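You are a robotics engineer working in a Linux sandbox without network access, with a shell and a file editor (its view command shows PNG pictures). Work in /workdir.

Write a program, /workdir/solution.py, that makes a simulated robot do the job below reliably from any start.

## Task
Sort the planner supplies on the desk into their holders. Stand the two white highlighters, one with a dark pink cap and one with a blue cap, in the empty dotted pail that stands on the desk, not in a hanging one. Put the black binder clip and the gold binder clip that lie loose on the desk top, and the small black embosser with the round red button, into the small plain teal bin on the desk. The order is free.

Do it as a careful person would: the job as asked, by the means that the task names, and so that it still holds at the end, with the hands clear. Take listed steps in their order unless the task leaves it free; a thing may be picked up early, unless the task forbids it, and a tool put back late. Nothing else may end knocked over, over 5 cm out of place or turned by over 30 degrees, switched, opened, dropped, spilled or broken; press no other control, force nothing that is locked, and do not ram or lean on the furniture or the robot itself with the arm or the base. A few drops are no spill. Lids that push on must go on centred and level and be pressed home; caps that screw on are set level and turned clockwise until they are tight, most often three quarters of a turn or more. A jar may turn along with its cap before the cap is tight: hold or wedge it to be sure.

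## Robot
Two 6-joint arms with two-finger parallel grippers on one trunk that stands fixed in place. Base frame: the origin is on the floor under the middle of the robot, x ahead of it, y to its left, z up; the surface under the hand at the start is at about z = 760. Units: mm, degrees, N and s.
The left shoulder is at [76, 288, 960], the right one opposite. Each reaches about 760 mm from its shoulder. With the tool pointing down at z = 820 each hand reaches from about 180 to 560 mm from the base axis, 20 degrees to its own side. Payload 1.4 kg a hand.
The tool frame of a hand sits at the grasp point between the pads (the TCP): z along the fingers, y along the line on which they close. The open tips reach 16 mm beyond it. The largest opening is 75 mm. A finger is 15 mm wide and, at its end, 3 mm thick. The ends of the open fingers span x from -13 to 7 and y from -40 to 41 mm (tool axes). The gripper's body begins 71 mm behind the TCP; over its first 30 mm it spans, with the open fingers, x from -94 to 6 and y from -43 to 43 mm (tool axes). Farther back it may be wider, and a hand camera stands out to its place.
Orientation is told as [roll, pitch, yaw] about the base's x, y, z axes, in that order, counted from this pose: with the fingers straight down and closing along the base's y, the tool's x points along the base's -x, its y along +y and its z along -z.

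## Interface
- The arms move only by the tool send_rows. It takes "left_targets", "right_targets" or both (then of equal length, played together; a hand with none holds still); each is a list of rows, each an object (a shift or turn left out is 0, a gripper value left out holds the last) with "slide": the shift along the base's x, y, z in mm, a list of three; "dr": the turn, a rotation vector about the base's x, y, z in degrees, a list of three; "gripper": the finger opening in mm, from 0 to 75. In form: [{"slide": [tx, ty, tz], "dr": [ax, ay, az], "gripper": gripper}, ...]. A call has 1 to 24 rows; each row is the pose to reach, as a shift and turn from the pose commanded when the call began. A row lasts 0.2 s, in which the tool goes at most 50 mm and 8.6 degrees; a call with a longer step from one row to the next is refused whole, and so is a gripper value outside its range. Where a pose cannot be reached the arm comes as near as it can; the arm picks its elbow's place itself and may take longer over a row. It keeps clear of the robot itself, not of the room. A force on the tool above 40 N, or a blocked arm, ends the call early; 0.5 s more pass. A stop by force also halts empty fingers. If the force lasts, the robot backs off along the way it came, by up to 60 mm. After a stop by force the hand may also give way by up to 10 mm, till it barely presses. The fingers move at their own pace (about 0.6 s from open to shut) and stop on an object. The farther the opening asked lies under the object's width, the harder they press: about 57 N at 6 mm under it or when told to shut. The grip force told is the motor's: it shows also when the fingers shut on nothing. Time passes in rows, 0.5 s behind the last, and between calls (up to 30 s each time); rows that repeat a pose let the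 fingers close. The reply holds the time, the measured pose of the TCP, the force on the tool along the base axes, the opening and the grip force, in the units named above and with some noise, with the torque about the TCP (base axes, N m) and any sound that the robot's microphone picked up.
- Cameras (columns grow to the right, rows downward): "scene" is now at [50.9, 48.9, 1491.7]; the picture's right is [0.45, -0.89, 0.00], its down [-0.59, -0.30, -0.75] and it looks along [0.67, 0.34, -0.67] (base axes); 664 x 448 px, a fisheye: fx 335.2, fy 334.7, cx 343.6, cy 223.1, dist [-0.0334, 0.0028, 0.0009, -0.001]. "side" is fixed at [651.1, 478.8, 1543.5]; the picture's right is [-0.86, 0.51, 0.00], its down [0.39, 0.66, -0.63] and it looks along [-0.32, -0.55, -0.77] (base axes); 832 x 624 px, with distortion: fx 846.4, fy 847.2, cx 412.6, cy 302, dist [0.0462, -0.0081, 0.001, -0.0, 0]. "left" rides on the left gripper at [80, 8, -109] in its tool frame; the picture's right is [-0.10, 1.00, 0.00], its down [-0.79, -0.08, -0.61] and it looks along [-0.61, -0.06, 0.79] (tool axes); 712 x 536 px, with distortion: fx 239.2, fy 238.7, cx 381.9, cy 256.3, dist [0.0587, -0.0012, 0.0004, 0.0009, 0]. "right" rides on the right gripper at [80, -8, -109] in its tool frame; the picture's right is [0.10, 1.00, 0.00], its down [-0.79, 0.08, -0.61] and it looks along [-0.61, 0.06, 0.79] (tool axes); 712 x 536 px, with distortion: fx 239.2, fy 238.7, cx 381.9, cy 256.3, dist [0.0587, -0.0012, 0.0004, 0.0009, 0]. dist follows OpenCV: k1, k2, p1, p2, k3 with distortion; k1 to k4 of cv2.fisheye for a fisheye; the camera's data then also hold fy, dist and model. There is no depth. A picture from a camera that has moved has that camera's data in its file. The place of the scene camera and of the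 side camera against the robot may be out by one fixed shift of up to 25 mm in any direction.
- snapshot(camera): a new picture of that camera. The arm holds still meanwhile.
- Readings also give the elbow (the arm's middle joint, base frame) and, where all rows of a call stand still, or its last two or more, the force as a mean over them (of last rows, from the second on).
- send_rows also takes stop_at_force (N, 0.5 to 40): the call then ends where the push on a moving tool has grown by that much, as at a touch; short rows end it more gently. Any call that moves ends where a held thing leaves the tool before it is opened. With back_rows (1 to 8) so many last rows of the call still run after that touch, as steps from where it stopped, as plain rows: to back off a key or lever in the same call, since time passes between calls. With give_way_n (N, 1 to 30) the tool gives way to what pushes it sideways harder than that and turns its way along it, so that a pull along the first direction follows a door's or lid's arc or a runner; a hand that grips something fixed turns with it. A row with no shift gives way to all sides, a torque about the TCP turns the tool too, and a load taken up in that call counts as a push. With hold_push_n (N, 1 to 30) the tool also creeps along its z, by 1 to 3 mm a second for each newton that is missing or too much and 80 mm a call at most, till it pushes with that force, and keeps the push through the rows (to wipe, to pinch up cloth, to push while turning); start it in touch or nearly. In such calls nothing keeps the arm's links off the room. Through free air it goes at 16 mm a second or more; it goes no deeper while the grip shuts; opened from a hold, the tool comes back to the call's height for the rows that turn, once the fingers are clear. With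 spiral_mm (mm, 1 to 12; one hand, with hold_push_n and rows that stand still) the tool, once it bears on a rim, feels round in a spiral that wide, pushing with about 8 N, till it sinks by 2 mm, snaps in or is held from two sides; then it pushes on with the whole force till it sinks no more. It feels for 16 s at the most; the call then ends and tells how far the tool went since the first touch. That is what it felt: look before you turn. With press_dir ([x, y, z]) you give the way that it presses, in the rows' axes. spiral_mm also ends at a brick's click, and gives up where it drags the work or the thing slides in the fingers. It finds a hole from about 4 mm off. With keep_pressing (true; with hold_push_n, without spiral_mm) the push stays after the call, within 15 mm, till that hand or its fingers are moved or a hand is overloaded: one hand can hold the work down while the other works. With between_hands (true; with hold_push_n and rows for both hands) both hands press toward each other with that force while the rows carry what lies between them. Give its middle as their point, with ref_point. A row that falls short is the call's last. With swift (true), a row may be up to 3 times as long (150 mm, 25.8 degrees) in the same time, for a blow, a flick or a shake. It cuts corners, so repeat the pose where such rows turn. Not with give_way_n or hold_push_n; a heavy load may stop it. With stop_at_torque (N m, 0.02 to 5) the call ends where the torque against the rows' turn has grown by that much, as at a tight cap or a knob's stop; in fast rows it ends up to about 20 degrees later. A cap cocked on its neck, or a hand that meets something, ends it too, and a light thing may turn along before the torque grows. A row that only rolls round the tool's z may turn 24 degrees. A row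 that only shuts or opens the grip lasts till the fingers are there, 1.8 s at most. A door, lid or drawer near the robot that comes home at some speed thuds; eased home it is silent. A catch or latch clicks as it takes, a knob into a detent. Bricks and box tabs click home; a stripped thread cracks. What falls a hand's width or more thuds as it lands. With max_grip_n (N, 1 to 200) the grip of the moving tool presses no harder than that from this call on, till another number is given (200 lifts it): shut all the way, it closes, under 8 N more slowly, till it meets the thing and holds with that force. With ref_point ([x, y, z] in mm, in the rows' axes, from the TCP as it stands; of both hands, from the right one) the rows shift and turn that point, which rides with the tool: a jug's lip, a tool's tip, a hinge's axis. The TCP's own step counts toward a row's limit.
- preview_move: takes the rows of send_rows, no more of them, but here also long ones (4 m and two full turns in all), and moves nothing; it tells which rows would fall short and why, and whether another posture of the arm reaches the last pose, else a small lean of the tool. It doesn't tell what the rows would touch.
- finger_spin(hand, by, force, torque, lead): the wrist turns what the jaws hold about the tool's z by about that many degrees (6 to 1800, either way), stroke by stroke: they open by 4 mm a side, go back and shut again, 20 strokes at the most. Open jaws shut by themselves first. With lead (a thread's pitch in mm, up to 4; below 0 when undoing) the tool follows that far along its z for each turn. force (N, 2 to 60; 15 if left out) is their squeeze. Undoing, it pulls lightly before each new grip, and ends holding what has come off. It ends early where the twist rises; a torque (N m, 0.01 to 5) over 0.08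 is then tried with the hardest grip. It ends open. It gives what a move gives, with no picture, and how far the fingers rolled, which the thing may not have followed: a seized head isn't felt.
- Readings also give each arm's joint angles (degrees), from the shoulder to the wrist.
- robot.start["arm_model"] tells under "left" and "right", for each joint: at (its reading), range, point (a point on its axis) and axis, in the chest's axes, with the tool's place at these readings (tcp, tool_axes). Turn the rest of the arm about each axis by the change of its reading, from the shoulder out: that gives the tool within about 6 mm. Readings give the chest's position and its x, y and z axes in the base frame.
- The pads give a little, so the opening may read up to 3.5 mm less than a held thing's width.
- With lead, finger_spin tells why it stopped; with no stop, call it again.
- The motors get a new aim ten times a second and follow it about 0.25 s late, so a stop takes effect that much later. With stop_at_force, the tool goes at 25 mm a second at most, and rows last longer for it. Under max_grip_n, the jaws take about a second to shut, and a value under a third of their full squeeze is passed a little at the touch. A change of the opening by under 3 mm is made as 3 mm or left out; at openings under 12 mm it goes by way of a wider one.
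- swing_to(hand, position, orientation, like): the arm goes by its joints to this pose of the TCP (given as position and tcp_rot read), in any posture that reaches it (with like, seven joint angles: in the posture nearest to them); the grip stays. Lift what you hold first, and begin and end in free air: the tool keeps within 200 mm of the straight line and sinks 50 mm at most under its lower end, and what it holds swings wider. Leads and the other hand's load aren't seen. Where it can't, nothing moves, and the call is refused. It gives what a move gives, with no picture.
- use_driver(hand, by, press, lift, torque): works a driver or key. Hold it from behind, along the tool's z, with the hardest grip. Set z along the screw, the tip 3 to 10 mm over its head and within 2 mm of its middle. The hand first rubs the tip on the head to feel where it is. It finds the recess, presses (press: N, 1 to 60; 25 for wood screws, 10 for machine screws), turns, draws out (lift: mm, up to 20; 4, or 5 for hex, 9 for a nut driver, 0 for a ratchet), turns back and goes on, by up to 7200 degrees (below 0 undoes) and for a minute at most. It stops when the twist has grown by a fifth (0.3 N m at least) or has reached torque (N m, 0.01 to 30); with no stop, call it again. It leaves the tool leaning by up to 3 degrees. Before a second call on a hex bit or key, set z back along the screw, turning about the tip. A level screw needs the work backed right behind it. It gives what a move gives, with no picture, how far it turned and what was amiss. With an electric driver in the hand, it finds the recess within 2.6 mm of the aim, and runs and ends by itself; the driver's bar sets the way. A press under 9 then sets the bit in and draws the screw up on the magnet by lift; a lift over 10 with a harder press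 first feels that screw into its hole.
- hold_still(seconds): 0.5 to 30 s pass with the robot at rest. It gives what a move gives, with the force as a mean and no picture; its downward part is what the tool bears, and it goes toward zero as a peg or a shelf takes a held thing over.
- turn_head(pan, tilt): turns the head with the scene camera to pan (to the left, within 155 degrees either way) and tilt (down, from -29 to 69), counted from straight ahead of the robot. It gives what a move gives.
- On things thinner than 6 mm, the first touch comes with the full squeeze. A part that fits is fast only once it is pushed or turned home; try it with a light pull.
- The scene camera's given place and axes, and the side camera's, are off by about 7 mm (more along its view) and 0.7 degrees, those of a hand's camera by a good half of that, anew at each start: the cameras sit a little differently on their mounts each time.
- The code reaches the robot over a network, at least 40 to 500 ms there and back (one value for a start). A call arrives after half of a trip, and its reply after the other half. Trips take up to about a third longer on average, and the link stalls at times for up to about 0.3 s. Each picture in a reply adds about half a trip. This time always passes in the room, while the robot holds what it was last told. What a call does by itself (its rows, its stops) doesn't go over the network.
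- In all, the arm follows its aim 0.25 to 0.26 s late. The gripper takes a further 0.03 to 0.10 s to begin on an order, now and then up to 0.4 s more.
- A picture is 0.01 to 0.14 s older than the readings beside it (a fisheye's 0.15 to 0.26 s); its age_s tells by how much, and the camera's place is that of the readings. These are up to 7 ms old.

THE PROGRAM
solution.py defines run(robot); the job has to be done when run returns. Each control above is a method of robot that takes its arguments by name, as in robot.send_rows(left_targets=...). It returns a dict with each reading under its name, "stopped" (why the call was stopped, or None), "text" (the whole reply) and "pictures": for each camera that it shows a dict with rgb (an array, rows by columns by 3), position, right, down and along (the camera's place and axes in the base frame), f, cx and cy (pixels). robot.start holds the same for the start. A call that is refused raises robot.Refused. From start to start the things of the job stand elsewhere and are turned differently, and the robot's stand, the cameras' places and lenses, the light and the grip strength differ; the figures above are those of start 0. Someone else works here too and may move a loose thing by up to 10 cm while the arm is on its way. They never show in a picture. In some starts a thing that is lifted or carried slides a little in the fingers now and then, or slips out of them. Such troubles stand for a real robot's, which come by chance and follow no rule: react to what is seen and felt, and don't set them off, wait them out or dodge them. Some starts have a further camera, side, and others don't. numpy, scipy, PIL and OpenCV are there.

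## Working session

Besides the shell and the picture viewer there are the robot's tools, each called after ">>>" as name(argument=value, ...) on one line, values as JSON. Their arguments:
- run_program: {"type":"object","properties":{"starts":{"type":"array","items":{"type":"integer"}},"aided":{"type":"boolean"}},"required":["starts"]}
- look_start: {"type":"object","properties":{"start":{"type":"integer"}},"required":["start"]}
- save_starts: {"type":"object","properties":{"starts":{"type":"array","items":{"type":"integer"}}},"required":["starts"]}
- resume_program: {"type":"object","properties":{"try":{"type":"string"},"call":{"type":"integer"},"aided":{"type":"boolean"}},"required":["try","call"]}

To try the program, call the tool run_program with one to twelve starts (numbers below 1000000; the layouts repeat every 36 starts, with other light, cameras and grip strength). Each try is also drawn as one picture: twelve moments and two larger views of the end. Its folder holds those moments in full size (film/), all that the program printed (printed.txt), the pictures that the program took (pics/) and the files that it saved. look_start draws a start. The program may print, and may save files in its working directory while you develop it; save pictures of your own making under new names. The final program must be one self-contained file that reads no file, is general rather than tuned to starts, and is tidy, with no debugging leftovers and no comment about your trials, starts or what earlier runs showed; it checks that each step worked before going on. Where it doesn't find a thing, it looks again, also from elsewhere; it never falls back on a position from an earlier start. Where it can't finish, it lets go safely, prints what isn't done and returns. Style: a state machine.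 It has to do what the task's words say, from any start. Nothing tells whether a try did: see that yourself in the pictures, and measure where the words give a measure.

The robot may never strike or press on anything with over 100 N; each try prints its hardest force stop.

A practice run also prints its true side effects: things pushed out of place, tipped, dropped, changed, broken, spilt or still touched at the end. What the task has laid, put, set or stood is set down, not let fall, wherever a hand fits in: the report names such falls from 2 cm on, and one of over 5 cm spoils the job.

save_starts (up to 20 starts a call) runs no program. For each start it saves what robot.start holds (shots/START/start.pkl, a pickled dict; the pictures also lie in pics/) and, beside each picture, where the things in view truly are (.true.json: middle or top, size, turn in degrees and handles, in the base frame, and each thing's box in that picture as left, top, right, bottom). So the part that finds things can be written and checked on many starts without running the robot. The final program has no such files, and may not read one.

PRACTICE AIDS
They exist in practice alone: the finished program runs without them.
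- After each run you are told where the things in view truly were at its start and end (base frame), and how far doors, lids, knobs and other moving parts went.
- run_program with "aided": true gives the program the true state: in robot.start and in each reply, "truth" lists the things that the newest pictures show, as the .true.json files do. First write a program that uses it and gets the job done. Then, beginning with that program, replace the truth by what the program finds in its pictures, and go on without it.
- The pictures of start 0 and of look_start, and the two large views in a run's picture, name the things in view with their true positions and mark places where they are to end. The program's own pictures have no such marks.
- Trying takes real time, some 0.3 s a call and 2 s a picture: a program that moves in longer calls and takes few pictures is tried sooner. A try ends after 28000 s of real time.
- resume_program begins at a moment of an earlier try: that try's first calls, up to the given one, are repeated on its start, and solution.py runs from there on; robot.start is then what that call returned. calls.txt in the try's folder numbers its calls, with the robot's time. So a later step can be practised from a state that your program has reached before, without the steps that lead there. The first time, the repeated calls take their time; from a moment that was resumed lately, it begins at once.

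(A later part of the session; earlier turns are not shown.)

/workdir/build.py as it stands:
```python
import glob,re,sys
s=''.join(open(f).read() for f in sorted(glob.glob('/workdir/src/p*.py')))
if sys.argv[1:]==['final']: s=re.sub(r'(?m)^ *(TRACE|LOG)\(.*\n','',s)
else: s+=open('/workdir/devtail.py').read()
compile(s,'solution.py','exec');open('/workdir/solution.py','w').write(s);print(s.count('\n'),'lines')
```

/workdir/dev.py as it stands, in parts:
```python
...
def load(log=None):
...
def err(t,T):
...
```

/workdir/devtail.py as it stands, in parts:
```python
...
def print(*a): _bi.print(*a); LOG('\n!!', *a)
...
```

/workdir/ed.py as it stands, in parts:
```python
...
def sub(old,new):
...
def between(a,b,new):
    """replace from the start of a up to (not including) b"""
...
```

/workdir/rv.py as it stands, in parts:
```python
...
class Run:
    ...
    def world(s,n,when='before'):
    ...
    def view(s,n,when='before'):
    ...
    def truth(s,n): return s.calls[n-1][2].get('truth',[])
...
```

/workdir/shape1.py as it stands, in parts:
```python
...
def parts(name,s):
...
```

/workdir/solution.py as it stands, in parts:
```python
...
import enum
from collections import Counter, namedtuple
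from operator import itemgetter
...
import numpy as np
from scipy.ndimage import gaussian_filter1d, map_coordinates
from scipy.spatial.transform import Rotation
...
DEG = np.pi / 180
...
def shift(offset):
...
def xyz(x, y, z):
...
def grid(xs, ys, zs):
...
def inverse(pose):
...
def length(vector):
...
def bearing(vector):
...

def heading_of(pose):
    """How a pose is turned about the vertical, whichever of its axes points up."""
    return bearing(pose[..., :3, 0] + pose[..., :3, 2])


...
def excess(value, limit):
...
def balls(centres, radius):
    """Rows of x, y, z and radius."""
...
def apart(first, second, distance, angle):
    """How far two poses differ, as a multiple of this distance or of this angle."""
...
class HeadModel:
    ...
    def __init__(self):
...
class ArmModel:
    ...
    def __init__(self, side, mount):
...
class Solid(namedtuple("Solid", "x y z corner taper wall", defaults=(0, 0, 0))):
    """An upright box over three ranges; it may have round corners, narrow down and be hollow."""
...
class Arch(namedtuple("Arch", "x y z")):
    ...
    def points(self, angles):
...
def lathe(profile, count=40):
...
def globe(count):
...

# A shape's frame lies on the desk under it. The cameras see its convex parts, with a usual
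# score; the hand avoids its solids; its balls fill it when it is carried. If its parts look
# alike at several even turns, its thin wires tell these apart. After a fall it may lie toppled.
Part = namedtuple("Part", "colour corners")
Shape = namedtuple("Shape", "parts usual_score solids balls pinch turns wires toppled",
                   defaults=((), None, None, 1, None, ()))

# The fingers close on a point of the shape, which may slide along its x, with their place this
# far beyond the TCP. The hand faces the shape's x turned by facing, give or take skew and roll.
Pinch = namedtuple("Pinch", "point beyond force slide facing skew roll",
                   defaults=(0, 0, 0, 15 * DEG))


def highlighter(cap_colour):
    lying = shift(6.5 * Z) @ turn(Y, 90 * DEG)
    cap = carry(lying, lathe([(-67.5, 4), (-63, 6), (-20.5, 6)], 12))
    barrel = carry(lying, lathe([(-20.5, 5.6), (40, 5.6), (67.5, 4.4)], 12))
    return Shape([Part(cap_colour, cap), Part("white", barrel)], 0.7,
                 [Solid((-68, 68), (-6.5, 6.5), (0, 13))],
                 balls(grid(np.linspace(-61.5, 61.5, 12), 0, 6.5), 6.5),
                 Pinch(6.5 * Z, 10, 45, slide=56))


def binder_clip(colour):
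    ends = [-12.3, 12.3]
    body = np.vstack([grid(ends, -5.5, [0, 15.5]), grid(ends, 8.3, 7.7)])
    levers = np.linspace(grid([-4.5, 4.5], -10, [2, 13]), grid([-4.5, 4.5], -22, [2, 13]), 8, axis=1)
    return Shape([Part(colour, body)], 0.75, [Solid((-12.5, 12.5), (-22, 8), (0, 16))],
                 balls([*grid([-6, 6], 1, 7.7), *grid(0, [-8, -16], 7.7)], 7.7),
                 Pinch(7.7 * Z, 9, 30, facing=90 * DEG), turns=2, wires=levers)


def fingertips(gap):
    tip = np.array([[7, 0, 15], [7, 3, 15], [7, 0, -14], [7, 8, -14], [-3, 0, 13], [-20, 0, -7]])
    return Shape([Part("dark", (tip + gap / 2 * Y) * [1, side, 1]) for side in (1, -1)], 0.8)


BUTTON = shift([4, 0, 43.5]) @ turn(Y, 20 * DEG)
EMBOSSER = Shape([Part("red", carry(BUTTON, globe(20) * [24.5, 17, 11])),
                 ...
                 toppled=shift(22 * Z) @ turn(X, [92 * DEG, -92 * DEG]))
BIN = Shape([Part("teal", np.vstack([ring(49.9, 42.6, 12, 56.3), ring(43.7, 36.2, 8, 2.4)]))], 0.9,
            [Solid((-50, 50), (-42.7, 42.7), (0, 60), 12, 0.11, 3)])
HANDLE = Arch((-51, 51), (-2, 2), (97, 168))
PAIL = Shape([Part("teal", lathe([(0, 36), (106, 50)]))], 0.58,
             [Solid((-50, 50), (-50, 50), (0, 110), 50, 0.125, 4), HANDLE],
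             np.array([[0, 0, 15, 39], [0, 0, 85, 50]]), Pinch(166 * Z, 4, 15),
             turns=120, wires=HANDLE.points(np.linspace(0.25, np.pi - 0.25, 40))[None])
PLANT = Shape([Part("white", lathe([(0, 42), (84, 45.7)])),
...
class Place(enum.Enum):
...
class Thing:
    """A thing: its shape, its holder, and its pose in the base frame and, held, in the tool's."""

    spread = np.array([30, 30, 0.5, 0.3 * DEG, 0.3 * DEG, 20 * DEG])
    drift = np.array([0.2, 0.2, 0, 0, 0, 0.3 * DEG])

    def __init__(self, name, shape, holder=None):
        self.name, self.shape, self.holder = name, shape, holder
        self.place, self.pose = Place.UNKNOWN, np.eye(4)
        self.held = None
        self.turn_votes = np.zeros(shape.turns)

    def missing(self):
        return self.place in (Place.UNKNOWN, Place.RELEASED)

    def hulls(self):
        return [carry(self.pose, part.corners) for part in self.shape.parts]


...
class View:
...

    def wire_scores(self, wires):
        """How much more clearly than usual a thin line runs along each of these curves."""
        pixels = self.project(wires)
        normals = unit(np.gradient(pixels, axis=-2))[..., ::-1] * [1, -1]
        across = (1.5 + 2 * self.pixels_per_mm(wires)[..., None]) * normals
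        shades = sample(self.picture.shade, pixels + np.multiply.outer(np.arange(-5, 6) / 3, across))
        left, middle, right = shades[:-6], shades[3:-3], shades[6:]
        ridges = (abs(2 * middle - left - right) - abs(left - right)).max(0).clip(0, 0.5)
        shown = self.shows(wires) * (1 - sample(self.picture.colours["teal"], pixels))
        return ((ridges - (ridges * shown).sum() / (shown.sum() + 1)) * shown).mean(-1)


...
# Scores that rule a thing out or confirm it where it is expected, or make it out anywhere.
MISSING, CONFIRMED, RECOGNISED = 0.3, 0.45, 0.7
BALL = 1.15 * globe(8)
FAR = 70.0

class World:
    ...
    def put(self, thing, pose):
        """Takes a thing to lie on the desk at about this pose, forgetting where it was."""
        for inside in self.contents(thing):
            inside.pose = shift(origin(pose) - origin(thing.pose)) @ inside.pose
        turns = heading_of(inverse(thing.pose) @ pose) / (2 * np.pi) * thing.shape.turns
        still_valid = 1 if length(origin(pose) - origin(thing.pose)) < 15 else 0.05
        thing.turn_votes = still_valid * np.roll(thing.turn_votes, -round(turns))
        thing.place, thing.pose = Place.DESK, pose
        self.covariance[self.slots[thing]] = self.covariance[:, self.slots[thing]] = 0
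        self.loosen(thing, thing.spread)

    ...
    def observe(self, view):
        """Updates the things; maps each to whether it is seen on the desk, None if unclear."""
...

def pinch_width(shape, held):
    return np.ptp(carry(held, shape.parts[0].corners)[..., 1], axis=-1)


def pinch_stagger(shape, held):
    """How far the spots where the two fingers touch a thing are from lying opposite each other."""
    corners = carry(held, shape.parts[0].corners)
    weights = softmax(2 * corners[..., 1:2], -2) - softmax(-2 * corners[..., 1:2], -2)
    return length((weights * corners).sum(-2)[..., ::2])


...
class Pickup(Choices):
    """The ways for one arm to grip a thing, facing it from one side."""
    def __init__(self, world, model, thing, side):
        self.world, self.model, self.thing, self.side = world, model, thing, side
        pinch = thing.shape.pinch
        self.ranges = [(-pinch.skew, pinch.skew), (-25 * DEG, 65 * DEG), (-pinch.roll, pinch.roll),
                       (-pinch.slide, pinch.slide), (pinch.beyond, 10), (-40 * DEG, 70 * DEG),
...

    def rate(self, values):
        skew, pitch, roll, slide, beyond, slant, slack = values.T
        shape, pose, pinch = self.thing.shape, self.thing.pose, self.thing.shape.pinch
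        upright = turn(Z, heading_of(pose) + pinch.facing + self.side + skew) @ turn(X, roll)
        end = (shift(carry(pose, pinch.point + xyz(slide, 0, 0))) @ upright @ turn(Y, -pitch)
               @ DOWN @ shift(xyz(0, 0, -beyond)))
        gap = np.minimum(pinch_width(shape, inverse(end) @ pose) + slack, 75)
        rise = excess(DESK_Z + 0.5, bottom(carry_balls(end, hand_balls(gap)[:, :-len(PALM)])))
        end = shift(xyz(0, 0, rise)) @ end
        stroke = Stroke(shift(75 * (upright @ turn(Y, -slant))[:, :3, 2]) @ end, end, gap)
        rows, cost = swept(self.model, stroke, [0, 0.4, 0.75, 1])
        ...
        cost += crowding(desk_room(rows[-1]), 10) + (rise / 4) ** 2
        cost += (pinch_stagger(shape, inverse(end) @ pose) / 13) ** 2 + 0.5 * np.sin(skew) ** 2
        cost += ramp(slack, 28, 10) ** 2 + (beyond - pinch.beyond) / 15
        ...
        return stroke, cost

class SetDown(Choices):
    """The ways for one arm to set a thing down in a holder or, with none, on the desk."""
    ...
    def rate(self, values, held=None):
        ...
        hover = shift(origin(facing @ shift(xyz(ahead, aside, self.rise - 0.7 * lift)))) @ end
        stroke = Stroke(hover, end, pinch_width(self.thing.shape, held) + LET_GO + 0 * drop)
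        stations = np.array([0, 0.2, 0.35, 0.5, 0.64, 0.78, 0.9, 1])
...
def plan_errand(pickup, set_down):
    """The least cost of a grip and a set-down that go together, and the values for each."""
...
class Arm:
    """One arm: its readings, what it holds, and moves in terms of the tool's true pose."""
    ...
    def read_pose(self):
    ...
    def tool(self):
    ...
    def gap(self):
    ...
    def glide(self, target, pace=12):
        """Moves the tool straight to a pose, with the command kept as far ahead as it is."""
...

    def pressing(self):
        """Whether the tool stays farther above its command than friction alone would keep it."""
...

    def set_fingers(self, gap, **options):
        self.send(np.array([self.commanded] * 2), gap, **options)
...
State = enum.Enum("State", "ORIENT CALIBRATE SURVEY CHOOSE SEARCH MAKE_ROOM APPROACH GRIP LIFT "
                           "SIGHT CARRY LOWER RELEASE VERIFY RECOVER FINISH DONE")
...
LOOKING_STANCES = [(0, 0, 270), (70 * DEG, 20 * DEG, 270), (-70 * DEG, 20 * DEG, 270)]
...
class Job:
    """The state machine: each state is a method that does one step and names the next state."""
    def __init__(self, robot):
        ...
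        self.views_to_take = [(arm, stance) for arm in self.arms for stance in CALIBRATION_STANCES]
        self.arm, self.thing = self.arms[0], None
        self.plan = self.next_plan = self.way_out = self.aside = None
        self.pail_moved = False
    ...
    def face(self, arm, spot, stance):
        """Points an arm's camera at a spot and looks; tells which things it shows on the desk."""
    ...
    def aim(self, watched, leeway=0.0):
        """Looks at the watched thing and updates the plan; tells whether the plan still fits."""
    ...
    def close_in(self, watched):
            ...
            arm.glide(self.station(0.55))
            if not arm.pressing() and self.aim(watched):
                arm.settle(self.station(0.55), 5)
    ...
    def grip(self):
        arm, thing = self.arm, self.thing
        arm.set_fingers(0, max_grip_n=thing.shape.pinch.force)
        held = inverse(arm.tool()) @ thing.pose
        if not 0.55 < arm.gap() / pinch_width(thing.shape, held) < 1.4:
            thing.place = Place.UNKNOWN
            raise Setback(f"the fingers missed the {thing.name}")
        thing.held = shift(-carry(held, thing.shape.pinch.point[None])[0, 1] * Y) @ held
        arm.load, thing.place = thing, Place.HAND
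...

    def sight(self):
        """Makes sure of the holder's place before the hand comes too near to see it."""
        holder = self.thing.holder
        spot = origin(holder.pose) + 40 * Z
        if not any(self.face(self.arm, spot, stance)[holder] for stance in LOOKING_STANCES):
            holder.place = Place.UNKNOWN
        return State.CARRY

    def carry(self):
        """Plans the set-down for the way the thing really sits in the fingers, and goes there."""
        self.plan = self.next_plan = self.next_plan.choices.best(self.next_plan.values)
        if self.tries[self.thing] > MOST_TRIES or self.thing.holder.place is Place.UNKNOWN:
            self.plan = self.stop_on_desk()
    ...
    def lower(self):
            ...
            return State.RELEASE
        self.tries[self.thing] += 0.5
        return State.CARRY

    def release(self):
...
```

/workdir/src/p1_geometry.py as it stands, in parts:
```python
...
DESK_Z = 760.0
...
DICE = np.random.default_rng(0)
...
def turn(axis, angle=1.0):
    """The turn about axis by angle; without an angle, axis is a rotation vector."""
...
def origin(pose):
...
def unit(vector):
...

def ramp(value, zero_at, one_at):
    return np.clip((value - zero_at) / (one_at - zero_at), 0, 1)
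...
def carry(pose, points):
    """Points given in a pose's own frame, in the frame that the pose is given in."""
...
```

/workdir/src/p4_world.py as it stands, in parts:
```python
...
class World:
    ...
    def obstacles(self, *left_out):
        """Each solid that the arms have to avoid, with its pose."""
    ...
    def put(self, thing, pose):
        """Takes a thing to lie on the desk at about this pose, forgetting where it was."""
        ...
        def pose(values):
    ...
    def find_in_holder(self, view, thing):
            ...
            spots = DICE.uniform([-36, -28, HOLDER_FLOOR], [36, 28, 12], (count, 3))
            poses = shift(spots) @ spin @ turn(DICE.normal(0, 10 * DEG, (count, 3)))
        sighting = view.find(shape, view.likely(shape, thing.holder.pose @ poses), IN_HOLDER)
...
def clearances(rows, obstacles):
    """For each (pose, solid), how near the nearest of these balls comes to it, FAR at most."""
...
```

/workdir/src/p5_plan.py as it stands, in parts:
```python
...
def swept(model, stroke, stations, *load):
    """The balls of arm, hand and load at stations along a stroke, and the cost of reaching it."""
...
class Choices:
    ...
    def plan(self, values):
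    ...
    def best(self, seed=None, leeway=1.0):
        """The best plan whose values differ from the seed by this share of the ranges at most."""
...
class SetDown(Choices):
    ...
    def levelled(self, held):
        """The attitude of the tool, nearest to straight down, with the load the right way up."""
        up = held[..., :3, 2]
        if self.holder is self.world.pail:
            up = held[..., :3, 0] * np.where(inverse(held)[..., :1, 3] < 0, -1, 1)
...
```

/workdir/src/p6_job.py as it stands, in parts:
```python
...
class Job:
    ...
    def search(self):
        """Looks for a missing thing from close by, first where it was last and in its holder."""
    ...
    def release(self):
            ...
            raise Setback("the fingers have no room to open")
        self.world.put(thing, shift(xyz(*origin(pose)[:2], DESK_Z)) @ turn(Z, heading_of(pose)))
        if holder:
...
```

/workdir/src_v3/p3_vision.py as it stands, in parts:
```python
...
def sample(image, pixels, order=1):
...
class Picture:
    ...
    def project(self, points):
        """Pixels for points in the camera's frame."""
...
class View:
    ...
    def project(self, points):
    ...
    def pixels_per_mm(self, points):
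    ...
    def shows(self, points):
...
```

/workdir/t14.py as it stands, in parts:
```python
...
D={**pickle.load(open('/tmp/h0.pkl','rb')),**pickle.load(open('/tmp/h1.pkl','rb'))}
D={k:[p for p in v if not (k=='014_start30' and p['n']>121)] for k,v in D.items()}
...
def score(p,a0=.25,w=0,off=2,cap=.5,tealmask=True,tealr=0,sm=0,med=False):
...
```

View /workdir/v/a.png

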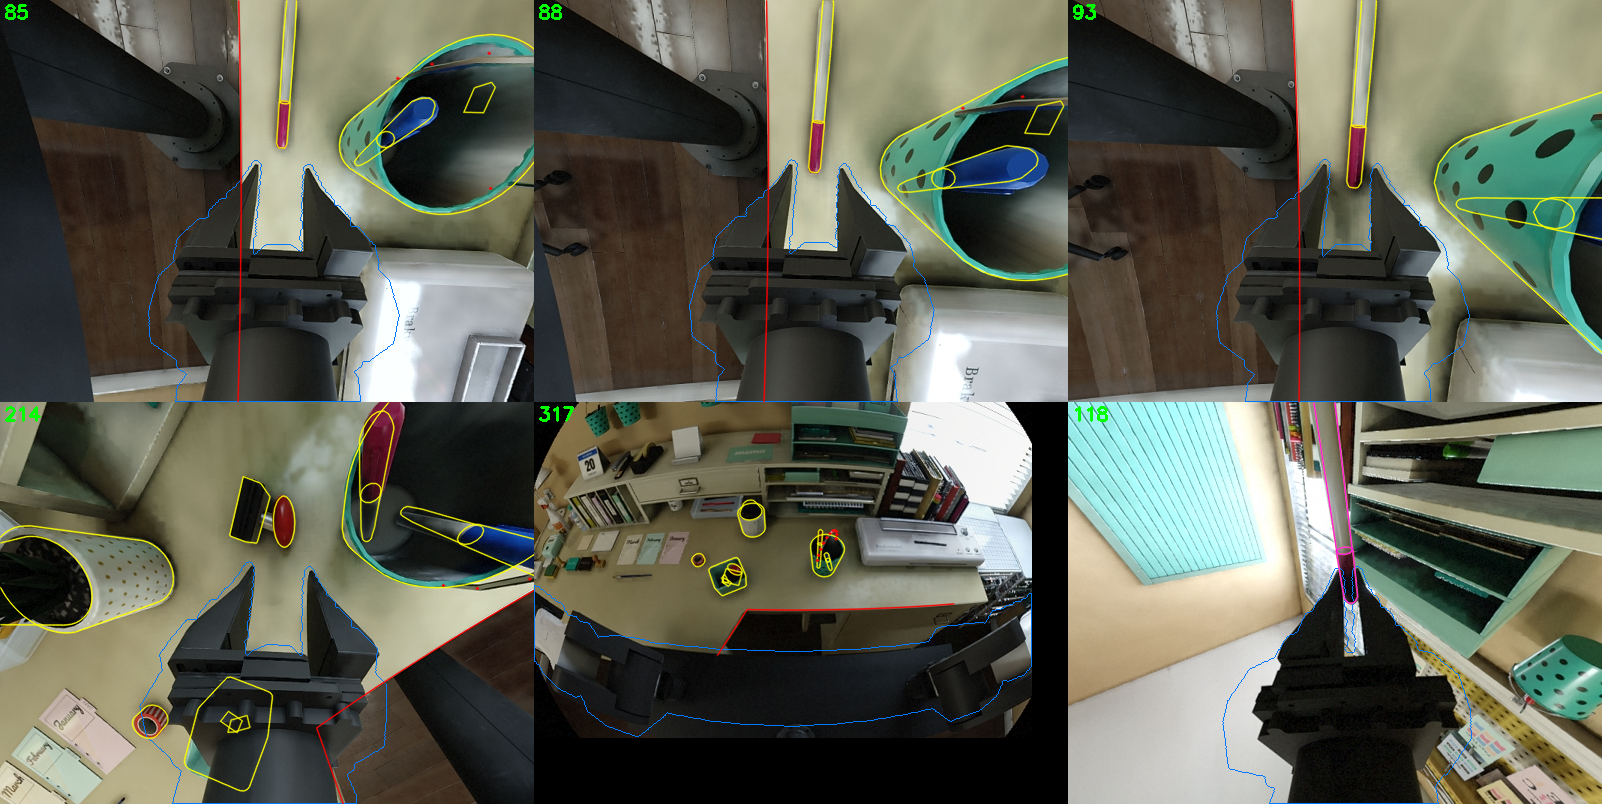

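```bash
cd /workdir && cat > t15.py <<'E'
import re,glob,numpy as np,collections
np.set_printoptions(precision=1,suppress=True)
S=collections.defaultdict(list);G=[]
for f in sorted(glob.glob('runs/01[1-4]*/dev.txt')):
    st=None;prev=None
    for l in open(f):
        if l.startswith('=='): st=l.split()[1]+' '+l.split()[2]
        m=re.search(r'(\d+) [lr] t\d+ n\d+ at\[(.*?)\] lag\[(.*?)\] F\[(.*?)\] g(\S+)(?: err\[(.*?)\])?',l)
        if m:
            lag,F=np.array(m[3].split(),float),np.array(m[4].split(),float)
            S[st.split()[0]].append([np.hypot(*lag[:2]),lag[2],np.linalg.norm(F)])
            if st.startswith(('GRIP','RELEASE')) and not m[6]: G.append((np.hypot(*prev[0][:2]),f[5:-8],m[1],st,prev,lag,F))
            prev=(lag,F,m[6])
for k,v in S.items(): v=np.array(v);print(k,len(v),'xy',np.percentile(v[:,0],[50,90,99,100]),'z',np.percentile(v[:,1],[0,10,50,90,99,100]),'F',np.percentile(v[:,2],[50,90,99,100]))
for g in sorted(G,key=lambda g:-g[0])[:14]: print(*g[1:4],*g[4],'->',*g[5:])
print()
for g in sorted(G,key=lambda g:-np.linalg.norm(g[6]))[:8]: print(*g[1:4],*g[4],'->',*g[5:])
E
python3 t15.py; OMP_NUM_THREADS=1 python3 ph.py 014_start23 317:pink 282:pink 132:pink
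```

```text
ORIENT 70 xy [1.7 3.2 3.5 3.6] z [-8.4 -1.6 -0.2  0.7  2.   2. ] F [3.5 5.1 5.9 6.4]
CALIBRATE 317 xy [1.3 2.4 3.  3.1] z [-5.4 -1.2  2.2  4.3  6.4  7.8] F [ 5.7 11.5 14.5 15.5]
SURVEY 306 xy [1.7 2.8 4.2 5.2] z [-8.2 -3.  -0.2  1.3  3.9  4.3] F [3.7 5.8 8.8 9.5]
APPROACH 1842 xy [ 2.2  3.9  8.3 19.5] z [-14.5  -1.3   4.4   7.8  11.5  41.6] F [ 4.2  9.9 15.  17.1]
GRIP 213 xy [ 2.2  4.2 10.4 11.7] z [-10.5   0.8   4.8   7.8  11.4  11.8] F [ 3.5  7.3 10.4 12.7]
LIFT 211 xy [3.6 5.3 7.5 8.2] z [-28.3 -17.   -9.3  -5.   -2.1   6.3] F [ 3.6  8.8 13.5 14.5]
CARRY 252 xy [2.6 4.5 7.  7.5] z [-22.3 -11.3  -2.5   3.3   6.    8.6] F [ 4.5  8.2 15.3 17.5]
LOWER 1005 xy [ 2.3  3.9  7.9 14.2] z [-25.2  -4.    3.2   7.6  15.2  29.3] F [ 3.   6.4 10.8 17.1]
RELEASE 354 xy [2.2 3.8 7.1 8.6] z [-20.2 -11.   -4.8   6.8  15.9  20.5] F [ 2.8  5.1  7.9 12.2]
VERIFY 186 xy [1.5 2.9 4.2 4.6] z [-11.1  -8.1  -0.8   3.3   5.8   6.3] F [ 4.5 10.7 14.  15. ]
SIGHT 101 xy [2.1 3.8 5.  5. ] z [-14.   -8.5  -5.   -0.6   2.5   5.7] F [ 3.6  7.9 11.9 12.2]
RECOVER 15 xy [1.2 3.7 3.8 3.8] z [-12.5 -11.6   0.    0.8   4.2   4.7] F [ 3.2  7.8 10.9 11.3]
MAKE_ROOM 16 xy [2.4 3.3 4.6 4.8] z [-12.4  -9.4  -4.5   1.    4.3   4.8] F [ 5.7  9.  12.3 12.7]
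SEARCH 39 xy [1.6 3.4 4.  4.1] z [-6.8 -3.7  2.2  4.9  7.2  8.2] F [ 6.2 12.9 16.  16.2]
FINISH 3 xy [1.6 1.8 1.9 1.9] z [-1.2 -0.7  1.4  3.2  3.7  3.7] F [3.5 6.3 7.  7.1]
012_start98 39 GRIP gold [-17.4   8.8   1.2] [-2.  3.  3.] -2.9  1.4 -0.7 -> [-9.1  3.   1.8] [-3.  2.  2.]
014_start23 97 GRIP pink [-14.6 -11.3   3.4] [ -5. -10.  13.] -2.7 -1.5 -0.6 -> [-7.5 -7.3  5.2] [0. 0. 0.]
011_start39 39 GRIP gold [-11.3  14.5  11.2] [-1.  2.  6.] -2.6  2.7  1.  -> [ 1.7  3.4 11.4] [-11.   5.   4.]
011_start38 40 GRIP gold [-16.1   6.1   4.3] [-2. -1.  8.] -3.1  1.4 -0.1 -> [-10.1   3.5   4.2] [-3.  1.  4.]
011_start49 105 RELEASE embosser [13.4 -4.7 29.3] [-2.  0.  6.]  9.7 -2.5 18.9 -> [ 8.1 -3.  13.1] [0. 0. 2.]
011_start38 68 GRIP black [11.2 -6.4  6.3] [ 4. -4. -4.]  0.2 -0.8  0.6 -> [10.6 -4.9  6. ] [ 2. -2.  1.]
013_start33 58 GRIP gold [10.1 -5.1  2.8] [ 6. -5.  1.]  2.7 -1.1 -0.7 -> [ 0.5 -0.5  2.6] [-2.  2.  0.]
012_start97 107 RELEASE embosser [10.1 -4.4 11.1] [-2.  0.  3.]  2.9 -0.5  2.8 -> [ 6.  -3.4  7.3] [-1.  0.  2.]
011_start51 104 RELEASE embosser [ 6.3  8.8 15.2] [1. 1. 2.] 2.6 5.4 5.  -> [ 3.4  4.9 12.3] [0. 0. 2.]
011_start38 81 RELEASE black [10.  -2.6  7. ] [-1.  0.  3.]  1.5  0.  -0.2 -> [ 5.3 -2.2  5.2] [-2.  0.  1.]
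012_start101 76 RELEASE black [ 7.8 -5.  13.8] [-2.  0.  4.]  3.1 -1.4  3.9 -> [ 5.9 -4.2 11.6] [-2. -1.  2.]
011_start44 105 RELEASE embosser [ 8.5 -1.6 12.6] [0. 0. 3.] 2.7 0.7 2.6 -> [ 8.  -1.2 13.5] [-1.  0.  0.]
011_start5 104 RELEASE embosser [ 8.  -2.7 12.7] [-4.  0.  4.]  9.9 -2.5 11.8 -> [ 5.1 -1.6  8.9] [-1. -1.  3.]
014_start32 72 GRIP black [-3.1 -7.7 11.8] [-1. -3.  4.] -1.  -1.2  1.7 -> [-0.5 -5.4 11.8] [-3.  1.  4.]

011_start39 39 GRIP gold [-11.3  14.5  11.2] [-1.  2.  6.] -2.6  2.7  1.  -> [ 1.7  3.4 11.4] [-11.   5.   4.]
012_start101 126 GRIP blue [ 0.6  1.8 11.9] [-6. -2. 14.] -0.5 -0.1  3.2 -> [ 5.1  7.2 10.9] [-4.  1. 10.]
012_start93 37 GRIP gold [0.7 0.6 3.7] [-9.  4.  0.]  0.4 -0.8  0.3 -> [0.6 0.3 1.6] [-10.   3.   0.]
012_start90 94 GRIP embosser [-1.9 -2.   5.3] [-9.  4.  2.] -0.7 -0.1 -0.6 -> [ 1.5 -2.4  7.7] [-8.  4.  4.]
013_start33 132 GRIP embosser [ 0.4 -1.8  6.4] [-9.  6.  1.]  0.6  0.7 -1.3 -> [-0.1 -2.   4.5] [-8.  5. -1.]
012_start90 115 GRIP embosser [0.5 1.1 3.5] [-6. -6.  2.]  2.4 -1.4  0.2 -> [1.5 1.6 4. ] [7. 6. 0.]
011_start53 95 GRIP embosser [ 0.6 -0.7  6.5] [-6.  4.  1.] -0.1  0.9 -1.3 -> [ 0.7 -1.   6.3] [-8.  4.  1.]
012_start91 157 GRIP embosser [-1.   0.3  6.3] [-4. -3.  2.] -0.5  0.  -0.6 -> [-0.2  0.7  5.5] [-6. -5.  3.]
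317:pink 0.84 [ 237.  -229.8    0.1] [0.3 0. ]
282:pink 0.84 [ 238.5 -221.7    0. ] [0.3 0. ]
132:pink 0.77 [ 241.  -221.7   -0.2] [0.3 0. ]
```

```bash
cd /workdir && cat > tmp.py <<'E'
from t14 import *
kw=dict(a0=.1,off=1,sm=7,cap=5)
for name,wt in (('one',lambda p:1),('ppm',lambda p:min(1,p['ppm'])),('ppm2',lambda p:min(1,p['ppm'])**2)):
    res=[]
    for k,L in D.items():
        v=np.zeros(60);worst=0;we=0
        for p in L:
            if 's' not in p: p['s']=score(p,**kw)
            v+=p['s']*wt(p)
            if p['n']>=21: worst=max(worst,v[8:-7].max()/v[np.arange(-3,4)].max());we=max(we,abs((v.argmax()+30)%60-30)*3)
        res.append((round(worst,2),int(we),k))
    print(name,np.mean([r[0] for r in res]).round(2),sorted(res)[-3:],max(res,key=lambda r:r[1]))
print(sorted([(round(float(np.mean([p['s'][8:-7].max()-p['s'][np.arange(-3,4)].max() for p in L if p['cam']=='s'])),2),round(float(sum(p['s'] for p in L if p['cam']!='s' and p['n']<23).max()),2),k) for k,L in D.items()])[-4:])
E
cat > t16.py <<'E'
from rv import *
from scipy.ndimage import uniform_filter1d
m=load();out=[]
def ws(self,wires,off,sm,cap):
    pixels=self.project(wires);normals=m.unit(np.gradient(pixels,axis=-2))[...,::-1]*[1,-1]
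    across=(1.5+2*self.pixels_per_mm(wires)[...,None])*normals
    s=m.sample(self.picture.shade,pixels+np.multiply.outer(np.arange(-3-off,4+off)/3,across));s=uniform_filter1d(s,sm)
    l,mi,r=s[:-6],s[3:-3],s[6:];rid=(abs(2*mi-l-r)-abs(l-r)).max(0).clip(0,cap)
    sh=self.shows(wires)*(1-m.sample(self.picture.colours['teal'],pixels))
    return ((rid-(rid*sh).sum()/(sh.sum()+1))*sh).mean(-1).mean(1)
for d in sorted(glob.glob('/workdir/runs/01[1-4]*')):
    R=Run(os.path.basename(d),m)
    for n in sorted(R.by)[:16]:
        idx=[i for i in (7,8) if R.by[n]['after']['things'][i][0]=='DESK' and not np.allclose(np.sort(R.by[n]['before']['things'][i][3]),np.sort(R.by[n]['after']['things'][i][3]))]
        if not idx: continue
        M,W,v=R.view(n,'after')
        for i in idx:
            t=W.things[i];e=err(t,R.truth(n))
            if not np.hypot(*e[:2])<25: continue
            w=m.carry((t.pose@m.turn(m.Z,np.array([0,np.pi])+np.pi*(abs(e[2])>90)))[:,None],t.shape.wires)
            out.append((d[-11:],n,i,R.calls[n-1][1]['camera'][0],v.pixels_per_mm(m.origin(t.pose)),e[2],[-np.diff(ws(v,w,*a))[0] for a in((2,1,.5),(1,7,5),(2,7,5),(1,5,5))]))
pickle.dump(out,open('/tmp/c.pkl','wb'))
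for i in(7,8):
  for cam in('s','lr'):
    a=np.array([o[6] for o in out if o[3] in cam and o[2]==i]);print(i,cam,len(a),'right %',100*(a>0).mean(0),'snr',a.mean(0)/a.std(0))
for p in(0,1):
  tot={}
  for o in out:
    if o[1]<=24: tot.setdefault((o[0],o[2]),[]).append(np.array(o[6])*min(1,o[4])**p)
  print(p,100*np.sort([np.sum(v,0)/np.sum(np.abs(v),0) for v in tot.values()],0)[:3])
E
OMP_NUM_THREADS=1 python3 tmp.py & OMP_NUM_THREADS=1 python3 t16.py; wait
```

```text
one 0.15 [(np.float64(0.28), 3, '012_start96'), (np.float64(0.33), 3, '013_start32'), (np.float64(0.38), 3, '014_start32')] (np.float64(0.23), 3, '011_start38')
ppm 0.14 [(np.float64(0.27), 0, '012_start98'), (np.float64(0.31), 3, '013_start32'), (np.float64(0.32), 3, '014_start32')] (np.float64(0.21), 3, '011_start38')
ppm2 0.15 [(np.float64(0.29), 0, '012_start98'), (np.float64(0.31), 0, '012_start97'), (np.float64(0.31), 3, '013_start32')] (np.float64(0.19), 3, '011_start38')
[(-0.02, 1.74, '012_start98'), (-0.01, 1.05, '014_start32'), (-0.01, 2.26, '013_start30'), (0.04, 1.56, '012_start100')]
7 s 75 right % [94.7 93.3 93.3 93.3] snr [1.3 0.9 0.9 0.9]
7 lr 317 right % [95.6 94.  96.2 94. ] snr [1.9 1.2 1.3 1.2]
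8 s 71 right % [94.4 90.1 87.3 91.5] snr [1.4 0.8 0.9 0.9]
8 lr 376 right % [96.  93.1 92.  93.1] snr [1.8 1.1 1.2 1.1]
0 [[47.6 70.3 73.5 55.8]
 [82.3 73.6 74.  74.1]
 [84.3 76.3 74.3 77.3]]
1 [[40.6 64.4 61.1 47.4]
 [84.6 75.2 81.  76.2]
 [87.4 80.6 81.1 80.8]]
```

```bash
cd /workdir && cp -r src src_v4 && python3 - <<'E'
from ed import *
sub("from scipy.ndimage import gaussian_filter1d, map_coordinates","from scipy.ndimage import gaussian_filter1d, map_coordinates, uniform_filter1d")
between('''    def wire_scores(self, wires):''','''        shown = self.shows(wires) * (1''','''    def wire_scores(self, wires):
        """How much more clearly than usual a thin line runs along each of these curves."""
        pixels, scale = self.project(wires), self.pixels_per_mm(wires)
        normals = unit(np.gradient(pixels, axis=-2))[..., ::-1] * [1, -1]
        across = np.multiply.outer(np.arange(-4, 5) / 3, (1.5 + 2 * scale[..., None]) * normals)
        shades = uniform_filter1d(sample(self.picture.shade, pixels + across), 7)
        left, middle, right = shades[:3], shades[3:6], shades[6:]
        ridges = excess(abs(2 * middle - left - right), abs(left - right)).max(0) * scale.clip(0, 1)
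''')
sub("wires=HANDLE.points(np.linspace(0.25, np.pi - 0.25, 40))[None]","wires=HANDLE.points(np.linspace(0.12, np.pi - 0.12, 45))[None]")

# things
sub('''def heading_of(pose):
    """How a pose is turned about the vertical, whichever of its axes points up."""
    return bearing(pose[..., :3, 0] + pose[..., :3, 2])
''','''def upright(pose):
    return pose[2, 2] > 0.5


def heading_of(pose):
    """The bearing of a pose's x axis or, if it has toppled, of its z axis."""
    return bearing(pose[:3, 0 if upright(pose) else 2])
''')
between("# A shape's frame lies on the desk under it.","def fingertips(gap):",'''# A shape's frame lies on the desk under it. The cameras see its convex parts, with a usual
# score; the hand avoids its solids; its balls fill it when it is carried. If its parts look
# alike at several even turns, its thin wires tell these apart. After a fall it may lie in one
# of its toppled poses, which call for another pinch.
Part = namedtuple("Part", "colour corners")
Shape = namedtuple("Shape", "parts usual_score solids balls pinch turns wires toppled toppled_pinch",
                   defaults=((), None, None, 1, None, (), None))

# The fingers close on these corners, at a point that may slide along the shape's x and lies this
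# far beyond the TCP. The hand faces the shape's heading plus facing, give or take skew and roll.
Pinch = namedtuple("Pinch", "corners point beyond force slide facing skew roll",
                   defaults=(0, 0, 0, 15 * DEG))


def highlighter(cap_colour):
    lying = shift(6.5 * Z) @ turn(Y, 90 * DEG)
    cap = carry(lying, lathe([(-67.5, 4), (-63, 6), (-20.5, 6)], 12))
    barrel = carry(lying, lathe([(-20.5, 5.6), (40, 5.6), (67.5, 4.4)], 12))
    return Shape([Part(cap_colour, cap), Part("white", barrel)], 0.7,
                 [Solid((-68, 68), (-6.5, 6.5), (0, 13))],
                 balls(grid(np.linspace(-61.5, 61.5, 12), 0, 6.5), 6.5),
                 Pinch(cap, 6.5 * Z, 10, 45, slide=56))


def binder_clip(colour):
    ends, sides = [-12.3, 12.3], [-4.5, 4.5]
    body = np.vstack([grid(ends, -5.5, [0, 15.5]), grid(ends, 8.3, 7.7)])
    levers = np.linspace(grid(sides, -10, [2, 13]), grid(sides, -22, [2, 13]), 8, axis=1)
    return Shape([Part(colour, body)], 0.75, [Solid((-12.5, 12.5), (-22, 8), (0, 16))],
                 balls([*grid([-6, 6], 1, 7.7), *grid(0, [-8, -16], 7.7)], 7.7),
                 Pinch(body, 7.7 * Z, 9, 30, facing=90 * DEG), turns=2, wires=levers)


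''')
between("BUTTON = shift(","BIN = Shape(",'''BUTTON_POSE = shift([4, 0, 43.5]) @ turn(Y, 20 * DEG)
BUTTON = carry(BUTTON_POSE, globe(20) * [24.5, 17, 11])
PLINTH = grid([-26, 26], [-21.3, 21.3], [0, 16.4])
EMBOSSER = Shape([Part("red", BUTTON), Part("dark", PLINTH)], 0.65,
                 [Solid((-27, 28), (-22, 22), (0, 57))],
                 np.vstack([balls(grid([-21, -7, 7, 21], [-16, 0, 16], 7), 7),
                            balls(carry(BUTTON_POSE, grid([-12, 12], 0, 0)), 14)]),
                 Pinch(BUTTON, origin(BUTTON_POSE), 4, 30, skew=90 * DEG, roll=30 * DEG),
                 toppled=[shift(height * Z) @ turn(axis, way * 90 * DEG)
                          for axis, height in ((X, 22), (Y, 27)) for way in (1, -1)],
                 toppled_pinch=Pinch(PLINTH, 12 * Z, 7, 40))
''')
sub('''             np.array([[0, 0, 15, 39], [0, 0, 85, 50]]), Pinch(166 * Z, 4, 15),
''','''             np.array([[0, 0, 15, 39], [0, 0, 85, 50]]), Pinch(PAIL_WALL, 166 * Z, 4, 15),
''')
sub('''PAIL = Shape([Part("teal", lathe([(0, 36), (106, 50)]))], 0.58,''','''PAIL_WALL = lathe([(0, 36), (106, 50)])
PAIL = Shape([Part("teal", PAIL_WALL)], 0.58,''')
between('''    spread = np.array([30, 30, 0.5,''','''    def missing(self):''','''    def __init__(self, name, shape, holder=None):
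        self.name, self.shape, self.holder = name, shape, holder
        self.place, self.pose = Place.UNKNOWN, np.eye(4)
        self.pinch, self.held = shape.pinch, None
        self.turn_votes = np.zeros(shape.turns)
        outline_turns = shape.turns <= 2
        self.spread = np.array([30, 30, 0.5, 0.3 * DEG, 0.3 * DEG, 20 * DEG * outline_turns])
        self.drift = np.array([0.2, 0.2, 0, 0, 0, 0.3 * DEG * outline_turns])

''')
sub('''        thing.place, thing.pose = Place.DESK, pose
''','''        thing.place, thing.pose = Place.DESK, pose
        thing.pinch = thing.shape.pinch if upright(pose) else thing.shape.toppled_pinch
''')
sub('''def pinch_width(shape, held):
    return np.ptp(carry(held, shape.parts[0].corners)[..., 1], axis=-1)''','''def pinch_width(pinch, held):
    return np.ptp(carry(held, pinch.corners)[..., 1], axis=-1)''')
sub('def pinch_stagger(shape, held):','def pinch_stagger(pinch, held):')
sub('    corners = carry(held, shape.parts[0].corners)\n','    corners = carry(held, pinch.corners)\n')
sub('        pinch = thing.shape.pinch\n        self.ranges','        self.pinch = pinch = thing.pinch\n        self.ranges')
sub('''        shape, pose, pinch = self.thing.shape, self.thing.pose, self.thing.shape.pinch
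        upright = turn(Z, heading_of(pose) + pinch.facing + self.side + skew) @ turn(X, roll)
        end = (shift(carry(pose, pinch.point + xyz(slide, 0, 0))) @ upright @ turn(Y, -pitch)''','''        pose, pinch = self.thing.pose, self.pinch
        facing = turn(Z, heading_of(pose) + pinch.facing + self.side + skew) @ turn(X, roll)
        end = (shift(carry(pose, pinch.point + xyz(slide, 0, 0))) @ facing @ turn(Y, -pitch)''')
sub('pinch_width(shape, inverse(end) @ pose)','pinch_width(pinch, inverse(end) @ pose)')
sub('shift(75 * (upright @ turn(Y, -slant))','shift(75 * (facing @ turn(Y, -slant))')
sub('pinch_stagger(shape, inverse','pinch_stagger(pinch, inverse')
sub('pinch_width(self.thing.shape, held)','pinch_width(self.thing.pinch, held)')
sub('max_grip_n=thing.shape.pinch.force','max_grip_n=thing.pinch.force')
sub('pinch_width(thing.shape, held)','pinch_width(thing.pinch, held)')
sub('thing.shape.pinch.point[None]','thing.pinch.point[None]')

between('''    def pressing(self):''','''    def set_fingers(''','''    def blocked(self):
        """Whether the tool stays farther above or beside its command than friction explains."""
        lag = origin(self.read_pose() - self.commanded)
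        return lag[2] > 11 or length(lag[:2]) > 7.5

    def settle(self, target, tolerance):
        for _ in range(3):
            if apart(self.tool(), target, tolerance, 3 * DEG) > 1 and not self.blocked():
                self.glide(target)

''')
sub("if not arm.pressing() and self.aim(watched):","if not arm.blocked() and self.aim(watched):")
E
grep -n "shape.pinch\|pressing" src/*.py *.py | grep -v solution.py; python3 - <<'E'
import re,glob,numpy as np
# lag at the 0.55 station: the move just before the second picture of APPROACH/LOWER
v=[]
for f in sorted(glob.glob('/workdir/runs/01[1-4]*/dev.txt')):
    for blk in open(f).read().split('\n== '):
        if blk.startswith(('APPROACH','LOWER')):
            seq=[];L=blk.split('\n');stage=0;last=None;was=False
            for l in L[1:]:
                pic=l.strip().startswith('pic')
                if pic and not was:
                    stage+=1
                    if stage==2 and last: v.append((np.hypot(*last[:2]),f[14:-8],l[:12],blk[:14]))
                was=pic
                m=re.search(r'lag\[(.*?)\]',l)
                if m: last=list(map(float,m[1].split()))
print(len(v),sorted(v)[-5:])
E
```

```text
src/p2_things.py:145:        self.pinch, self.held = shape.pinch, None
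src/p4_world.py:66:        thing.pinch = thing.shape.pinch if upright(pose) else thing.shape.toppled_pinch
415 [(np.float64(4.964876634922564), '011_start43', '  pic 140 ri', 'LOWER embosser'), (np.float64(5.047771785649585), '014_start30', '  pic 148 ri', 'LOWER blue hig'), (np.float64(5.239274758971894), '013_start30', '  pic 231 ri', 'APPROACH pink '), (np.float64(5.360037313302959), '014_start34', '  pic 74 lef', 'LOWER black cl'), (np.float64(5.94810894318522), '011_start39', '  pic 106 ri', 'LOWER embosser')]
```

```bash
cd /workdir && python3 - <<'E'
from ed import *
between('''    def sight(self):''','''    def carry(self):''','''    def sight(self):
        """Makes sure of the holder's place, and its handle's, before the hand is too near."""
        holder, seen = self.thing.holder, False
        for stance in self.stances:
            seen = self.face(self.arm, origin(holder.pose) + 40 * Z, stance)[holder] or seen
            if seen and (holder.shape.wires is None or holder.turn_votes[0] > DECISIVE):
                break
        if not seen:
            holder.place = Place.UNKNOWN
        return State.CARRY

''')
sub('''        self.tries[self.thing] += 0.5
        return State.CARRY''','''        self.tries[self.thing] += 0.5
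        self.stances.rotate()
        return State.SIGHT''')
sub("from collections import Counter, namedtuple","from collections import Counter, deque, namedtuple")
sub('''        self.arm, self.thing = self.arms[0], None
''','''        self.stances = deque(LOOKING_STANCES)
        self.arm, self.thing = self.arms[0], None
''')
sub('''MISSING, CONFIRMED, RECOGNISED = 0.3, 0.45, 0.7
''','''MISSING, CONFIRMED, RECOGNISED = 0.3, 0.45, 0.7
DECISIVE = 0.6  # the votes that settle which way the pail's handle stands
''')
E
cat > droptail2.py <<'E'

# ---- practice hook: embosser only, let go on its way until it has toppled
_send, _n, _rng = Arm.send, [0], np.random.default_rng()
_follow, _init = Arm.follow, Job.__init__
def _follow2(self, way, pace, gap=None):
    if self.load and self.load.pinch is not self.load.shape.pinch: _n[0] = 9
    if self.load and pace > 20 and _n[0] < 3:
        _n[0] += 1
        _follow(self, way[:int(_rng.integers(9, 16))], pace, gap)
        print('drop', self.load.name, origin(self.tool() @ self.load.held).round())
        _send(self, np.array([self.commanded] * 2), self.gap() + 5)
        _send(self, np.array([self.commanded] * 2), 0)
    _follow(self, way, pace, gap)
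def _init2(self, robot):
    _init(self, robot); self.supplies = [self.world.embosser]
Arm.follow, Job.__init__ = _follow2, _init2
E
python3 build.py && cat droptail2.py >> solution.py
cat > tmp.py <<'E'
from rv import *
m=load()
for r,n in(('014_start34',106),('014_start30',102),('014_start23',211)):
    R=Run(r,m);M,W,v=R.view(n,'before');W.observe(v);t=W.embosser;print(r,t.place,t.pose[2,:3],t.pose[:3,3],W.pail.turn_votes[:3])
    for h in(W.bin,None):
        print([(round(float(c),1),(a[:3]/m.DEG).round()) for k in('left','right') for s in m.SIDES for c,a,b in [m.plan_errand(m.Pickup(W,M[k],t,s),m.SetDown(W,M[k],t,h))]])
E
OMP_NUM_THREADS=1 python3 tmp.py
```

```text
1709 lines
014_start34 Place.DESK [ 1. -0.  0.] [511.2 136.7 786.9] [2.9 2.7 2.4]
[(60.8, array([  0.,  -3., -15.])), (70.1, array([  0.,   3., -14.])), (128.2, array([ 0., 31., 15.])), (105.2, array([  0.,  -3., -15.]))]
[(60.1, array([  0.,  -3., -15.])), (81.6, array([ 0., 17., 15.])), (107.9, array([ 0., 30., 15.])), (99.9, array([  0.,  -9., -15.]))]
014_start30 Place.DESK [ 1. -0.  0.] [520.1 100.  786.8] [0.7 0.7 0.6]
[(39.4, array([ 0.,  1., 15.])), (63.2, array([ 0., 10., 15.])), (60.7, array([ 0., -7., 15.])), (48.9, array([  0.,   8., -15.]))]
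[(36.9, array([ 0.,  1., 15.])), (64.8, array([ 0., 13., -0.])), (56.9, array([ 0., -6., 15.])), (58.2, array([  0.,  10., -15.]))]
014_start23 Place.DESK [-0.  1. -0.] [582.6 -12.9 782. ] [6.8 6.  4.4]
[(54.6, array([  0., -24.,  15.])), (40.1, array([  0.,  51., -15.])), (99.8, array([  0., -24.,  15.])), (40.9, array([  0.,  52., -15.]))]
[(50.2, array([  0., -23.,  14.])), (37.8, array([  0.,  51., -15.])), (97.1, array([  0., -25.,  15.])), (36.0, array([  0.,  51., -15.]))]
```

```bash
cd /workdir && python3 - <<'E'
from ed import *
sub("toppled_pinch=Pinch(PLINTH, 12 * Z, 7, 40))","toppled_pinch=Pinch(PLINTH, 12 * Z, 7, 40, roll=0))")
E
cat >> tmp.py <<'E'
    print([(round(float(p.cost),1),(p.values[:3]/m.DEG).round()) for k in('left','right') for s in m.SIDES for p in [m.Pickup(W,M[k],t,s).best()]], m.heading_of(t.pose)/m.DEG)
E
OMP_NUM_THREADS=1 python3 tmp.py
```

```text
014_start34 Place.DESK [ 1. -0.  0.] [511.2 136.7 786.9] [2.9 2.7 2.4]
[(59.1, array([0., 6., 0.])), (57.4, array([0., 4., 0.])), (139.4, array([ 0., 39.,  0.])), (121.2, array([ 0., -4.,  0.]))]
[(57.9, array([0., 8., 0.])), (75.1, array([ 0., -0.,  0.])), (122.4, array([ 0., 39.,  0.])), (119.1, array([  0., -15.,   0.]))]
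[(0.1, array([ 0., 25.,  0.])), (27.8, array([ 0., -9.,  0.])), (0.9, array([ 0., 46.,  0.])), (51.4, array([  0., -18.,   0.]))] 15.03517908530617
014_start30 Place.DESK [ 1. -0.  0.] [520. 100. 787.] [0.7 0.7 0.6]
[(40.9, array([0., 5., 0.])), (56.7, array([ 0., 13.,  0.])), (114.5, array([ 0., -7.,  0.])), (133.2, array([ 0., 41.,  0.]))]
[(38.3, array([0., 5., 0.])), (61.9, array([ 0., 13.,  0.])), (110.1, array([ 0., -6.,  0.])), (122.8, array([ 0., 40.,  0.]))]
[(0.1, array([ 0., 13.,  0.])), (41.7, array([  0., -21.,   0.])), (93.0, array([ 0., 48.,  0.])), (90.6, array([  0., -19.,   0.]))] -44.43090290293553
014_start23 Place.DESK [ 0.  1. -0.] [582.7 -12.9 781.9] [6.8 6.  4.4]
[(92.0, array([  0., -11.,   0.])), (72.8, array([ 0., 53.,  0.])), (108.9, array([ 0., -5.,  0.])), (69.4, array([ 0., 36.,  0.]))]
[(89.5, array([  0., -12.,   0.])), (67.1, array([ 0., 53.,  0.])), (107.2, array([  0., -12.,   0.])), (64.9, array([ 0., 32.,  0.]))]
[(83.8, array([  0., -11.,   0.])), (65.3, array([ 0., 53.,  0.])), (97.0, array([ 0., -2.,  0.])), (61.0, array([ 0., 32.,  0.]))] -156.3677826490204
```

```bash
cd /workdir && python3 - <<'E'
from ed import *
sub('''        self.pinch, self.held = shape.pinch, None
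''','''        self.rest, self.pinch, self.held = np.eye(4), shape.pinch, None
''')
sub('''        thing.place, thing.pose = Place.DESK, pose
''','''        thing.place, thing.pose, thing.rest = Place.DESK, pose, inverse(footing(pose)) @ pose
''')
sub('''def ramp(value''','''def footing(pose):
    """The level pose on the desk top under this one."""
    return shift(xyz(*origin(pose)[:2], DESK_Z)) @ turn(Z, heading_of(pose))


def ramp(value''')
sub("self.world.put(thing, shift(xyz(*origin(pose)[:2], DESK_Z)) @ turn(Z, heading_of(pose)))","self.world.put(thing, footing(pose) @ thing.rest)")
sub("        up = held[..., :3, 2]\n","        up = held[..., :3, :3] @ self.thing.rest[2, :3]\n")
sub("poses = shift(spots) @ spin @ turn(DICE.normal(0, 10 * DEG, (count, 3)))","poses = shift(spots) @ spin @ turn(DICE.normal(0, 10 * DEG, (count, 3))) @ thing.rest")
E
cat >> tmp.py <<'E'
p=m.Pickup(W,M['left'],t,np.pi).plan(np.array([0,0,0,0,7,0,20.]));print(p.cost,p.stroke.end,p.stroke.gap)
rows,c=m.swept(M['left'],p.stroke,[0,.5,1]);print(c,m.clearances(rows,W.obstacles(t)).min(1),m.pinch_stagger(t.pinch,m.inverse(p.stroke.end)@t.pose))
E
OMP_NUM_THREADS=1 python3 tmp.py
```

```text
014_start34 Place.DESK [ 1. -0.  0.] [511.2 136.7 786.9] [2.9 2.7 2.4]
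[(2.2, array([ 0., 26.,  0.])), (29.4, array([ 0., -9.,  0.])), (4.2, array([ 0., 46.,  0.])), (56.6, array([  0., -18.,   0.]))]
[(0.5, array([ 0., 26.,  0.])), (28.4, array([ 0., -8.,  0.])), (1.3, array([ 0., 46.,  0.])), (51.6, array([  0., -18.,   0.]))]
[(0.1, array([ 0., 25.,  0.])), (27.8, array([ 0., -9.,  0.])), (0.9, array([ 0., 46.,  0.])), (51.4, array([  0., -18.,   0.]))] 15.03517908530617
014_start30 Place.DESK [ 1. -0.  0.] [520. 100. 787.] [0.7 0.7 0.6]
[(0.7, array([ 0., 15.,  0.])), (44.7, array([  0., -18.,   0.])), (96.1, array([ 0., 48.,  0.])), (101.1, array([  0., -19.,   0.]))]
[(0.3, array([ 0., 15.,  0.])), (42.2, array([  0., -16.,   0.])), (95.2, array([0., 9., 0.])), (91.1, array([  0., -19.,   0.]))]
[(0.1, array([ 0., 13.,  0.])), (41.7, array([  0., -21.,   0.])), (93.0, array([ 0., 48.,  0.])), (90.6, array([  0., -19.,   0.]))] -44.43090290293553
014_start23 Place.DESK [ 0.  1. -0.] [582.7 -12.9 781.9] [6.8 6.  4.4]
[(86.4, array([  0., -11.,   0.])), (68.1, array([ 0., 53.,  0.])), (113.2, array([ 0., -4.,  0.])), (67.8, array([ 0., 36.,  0.]))]
[(85.7, array([  0., -11.,   0.])), (65.6, array([ 0., 53.,  0.])), (99.4, array([ 0., -1.,  0.])), (61.8, array([ 0., 32.,  0.]))]
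[(83.8, array([  0., -11.,   0.])), (65.3, array([ 0., 53.,  0.])), (97.0, array([ 0., -2.,  0.])), (61.0, array([ 0., 32.,  0.]))] -156.3677826490204
126.15376074399606 [[ -0.9  -0.4   0.  571.7]
 [ -0.4   0.9   0.  -17.7]
 [  0.    0.   -1.  788.9]
 [  0.    0.    0.    1. ]] 72.0422501907621
125.93814435472964 [68.6 68.6 70.  70.  48.5 70.  70.  70.  67.8 29.7 42.2 45.5 54.5 70.  48.9 44.2 70.  70. ] 1.7482716426920877
```

```bash
cd /workdir && python3 build.py && cat droptail2.py >> solution.py
```

```text
1714 lines
```

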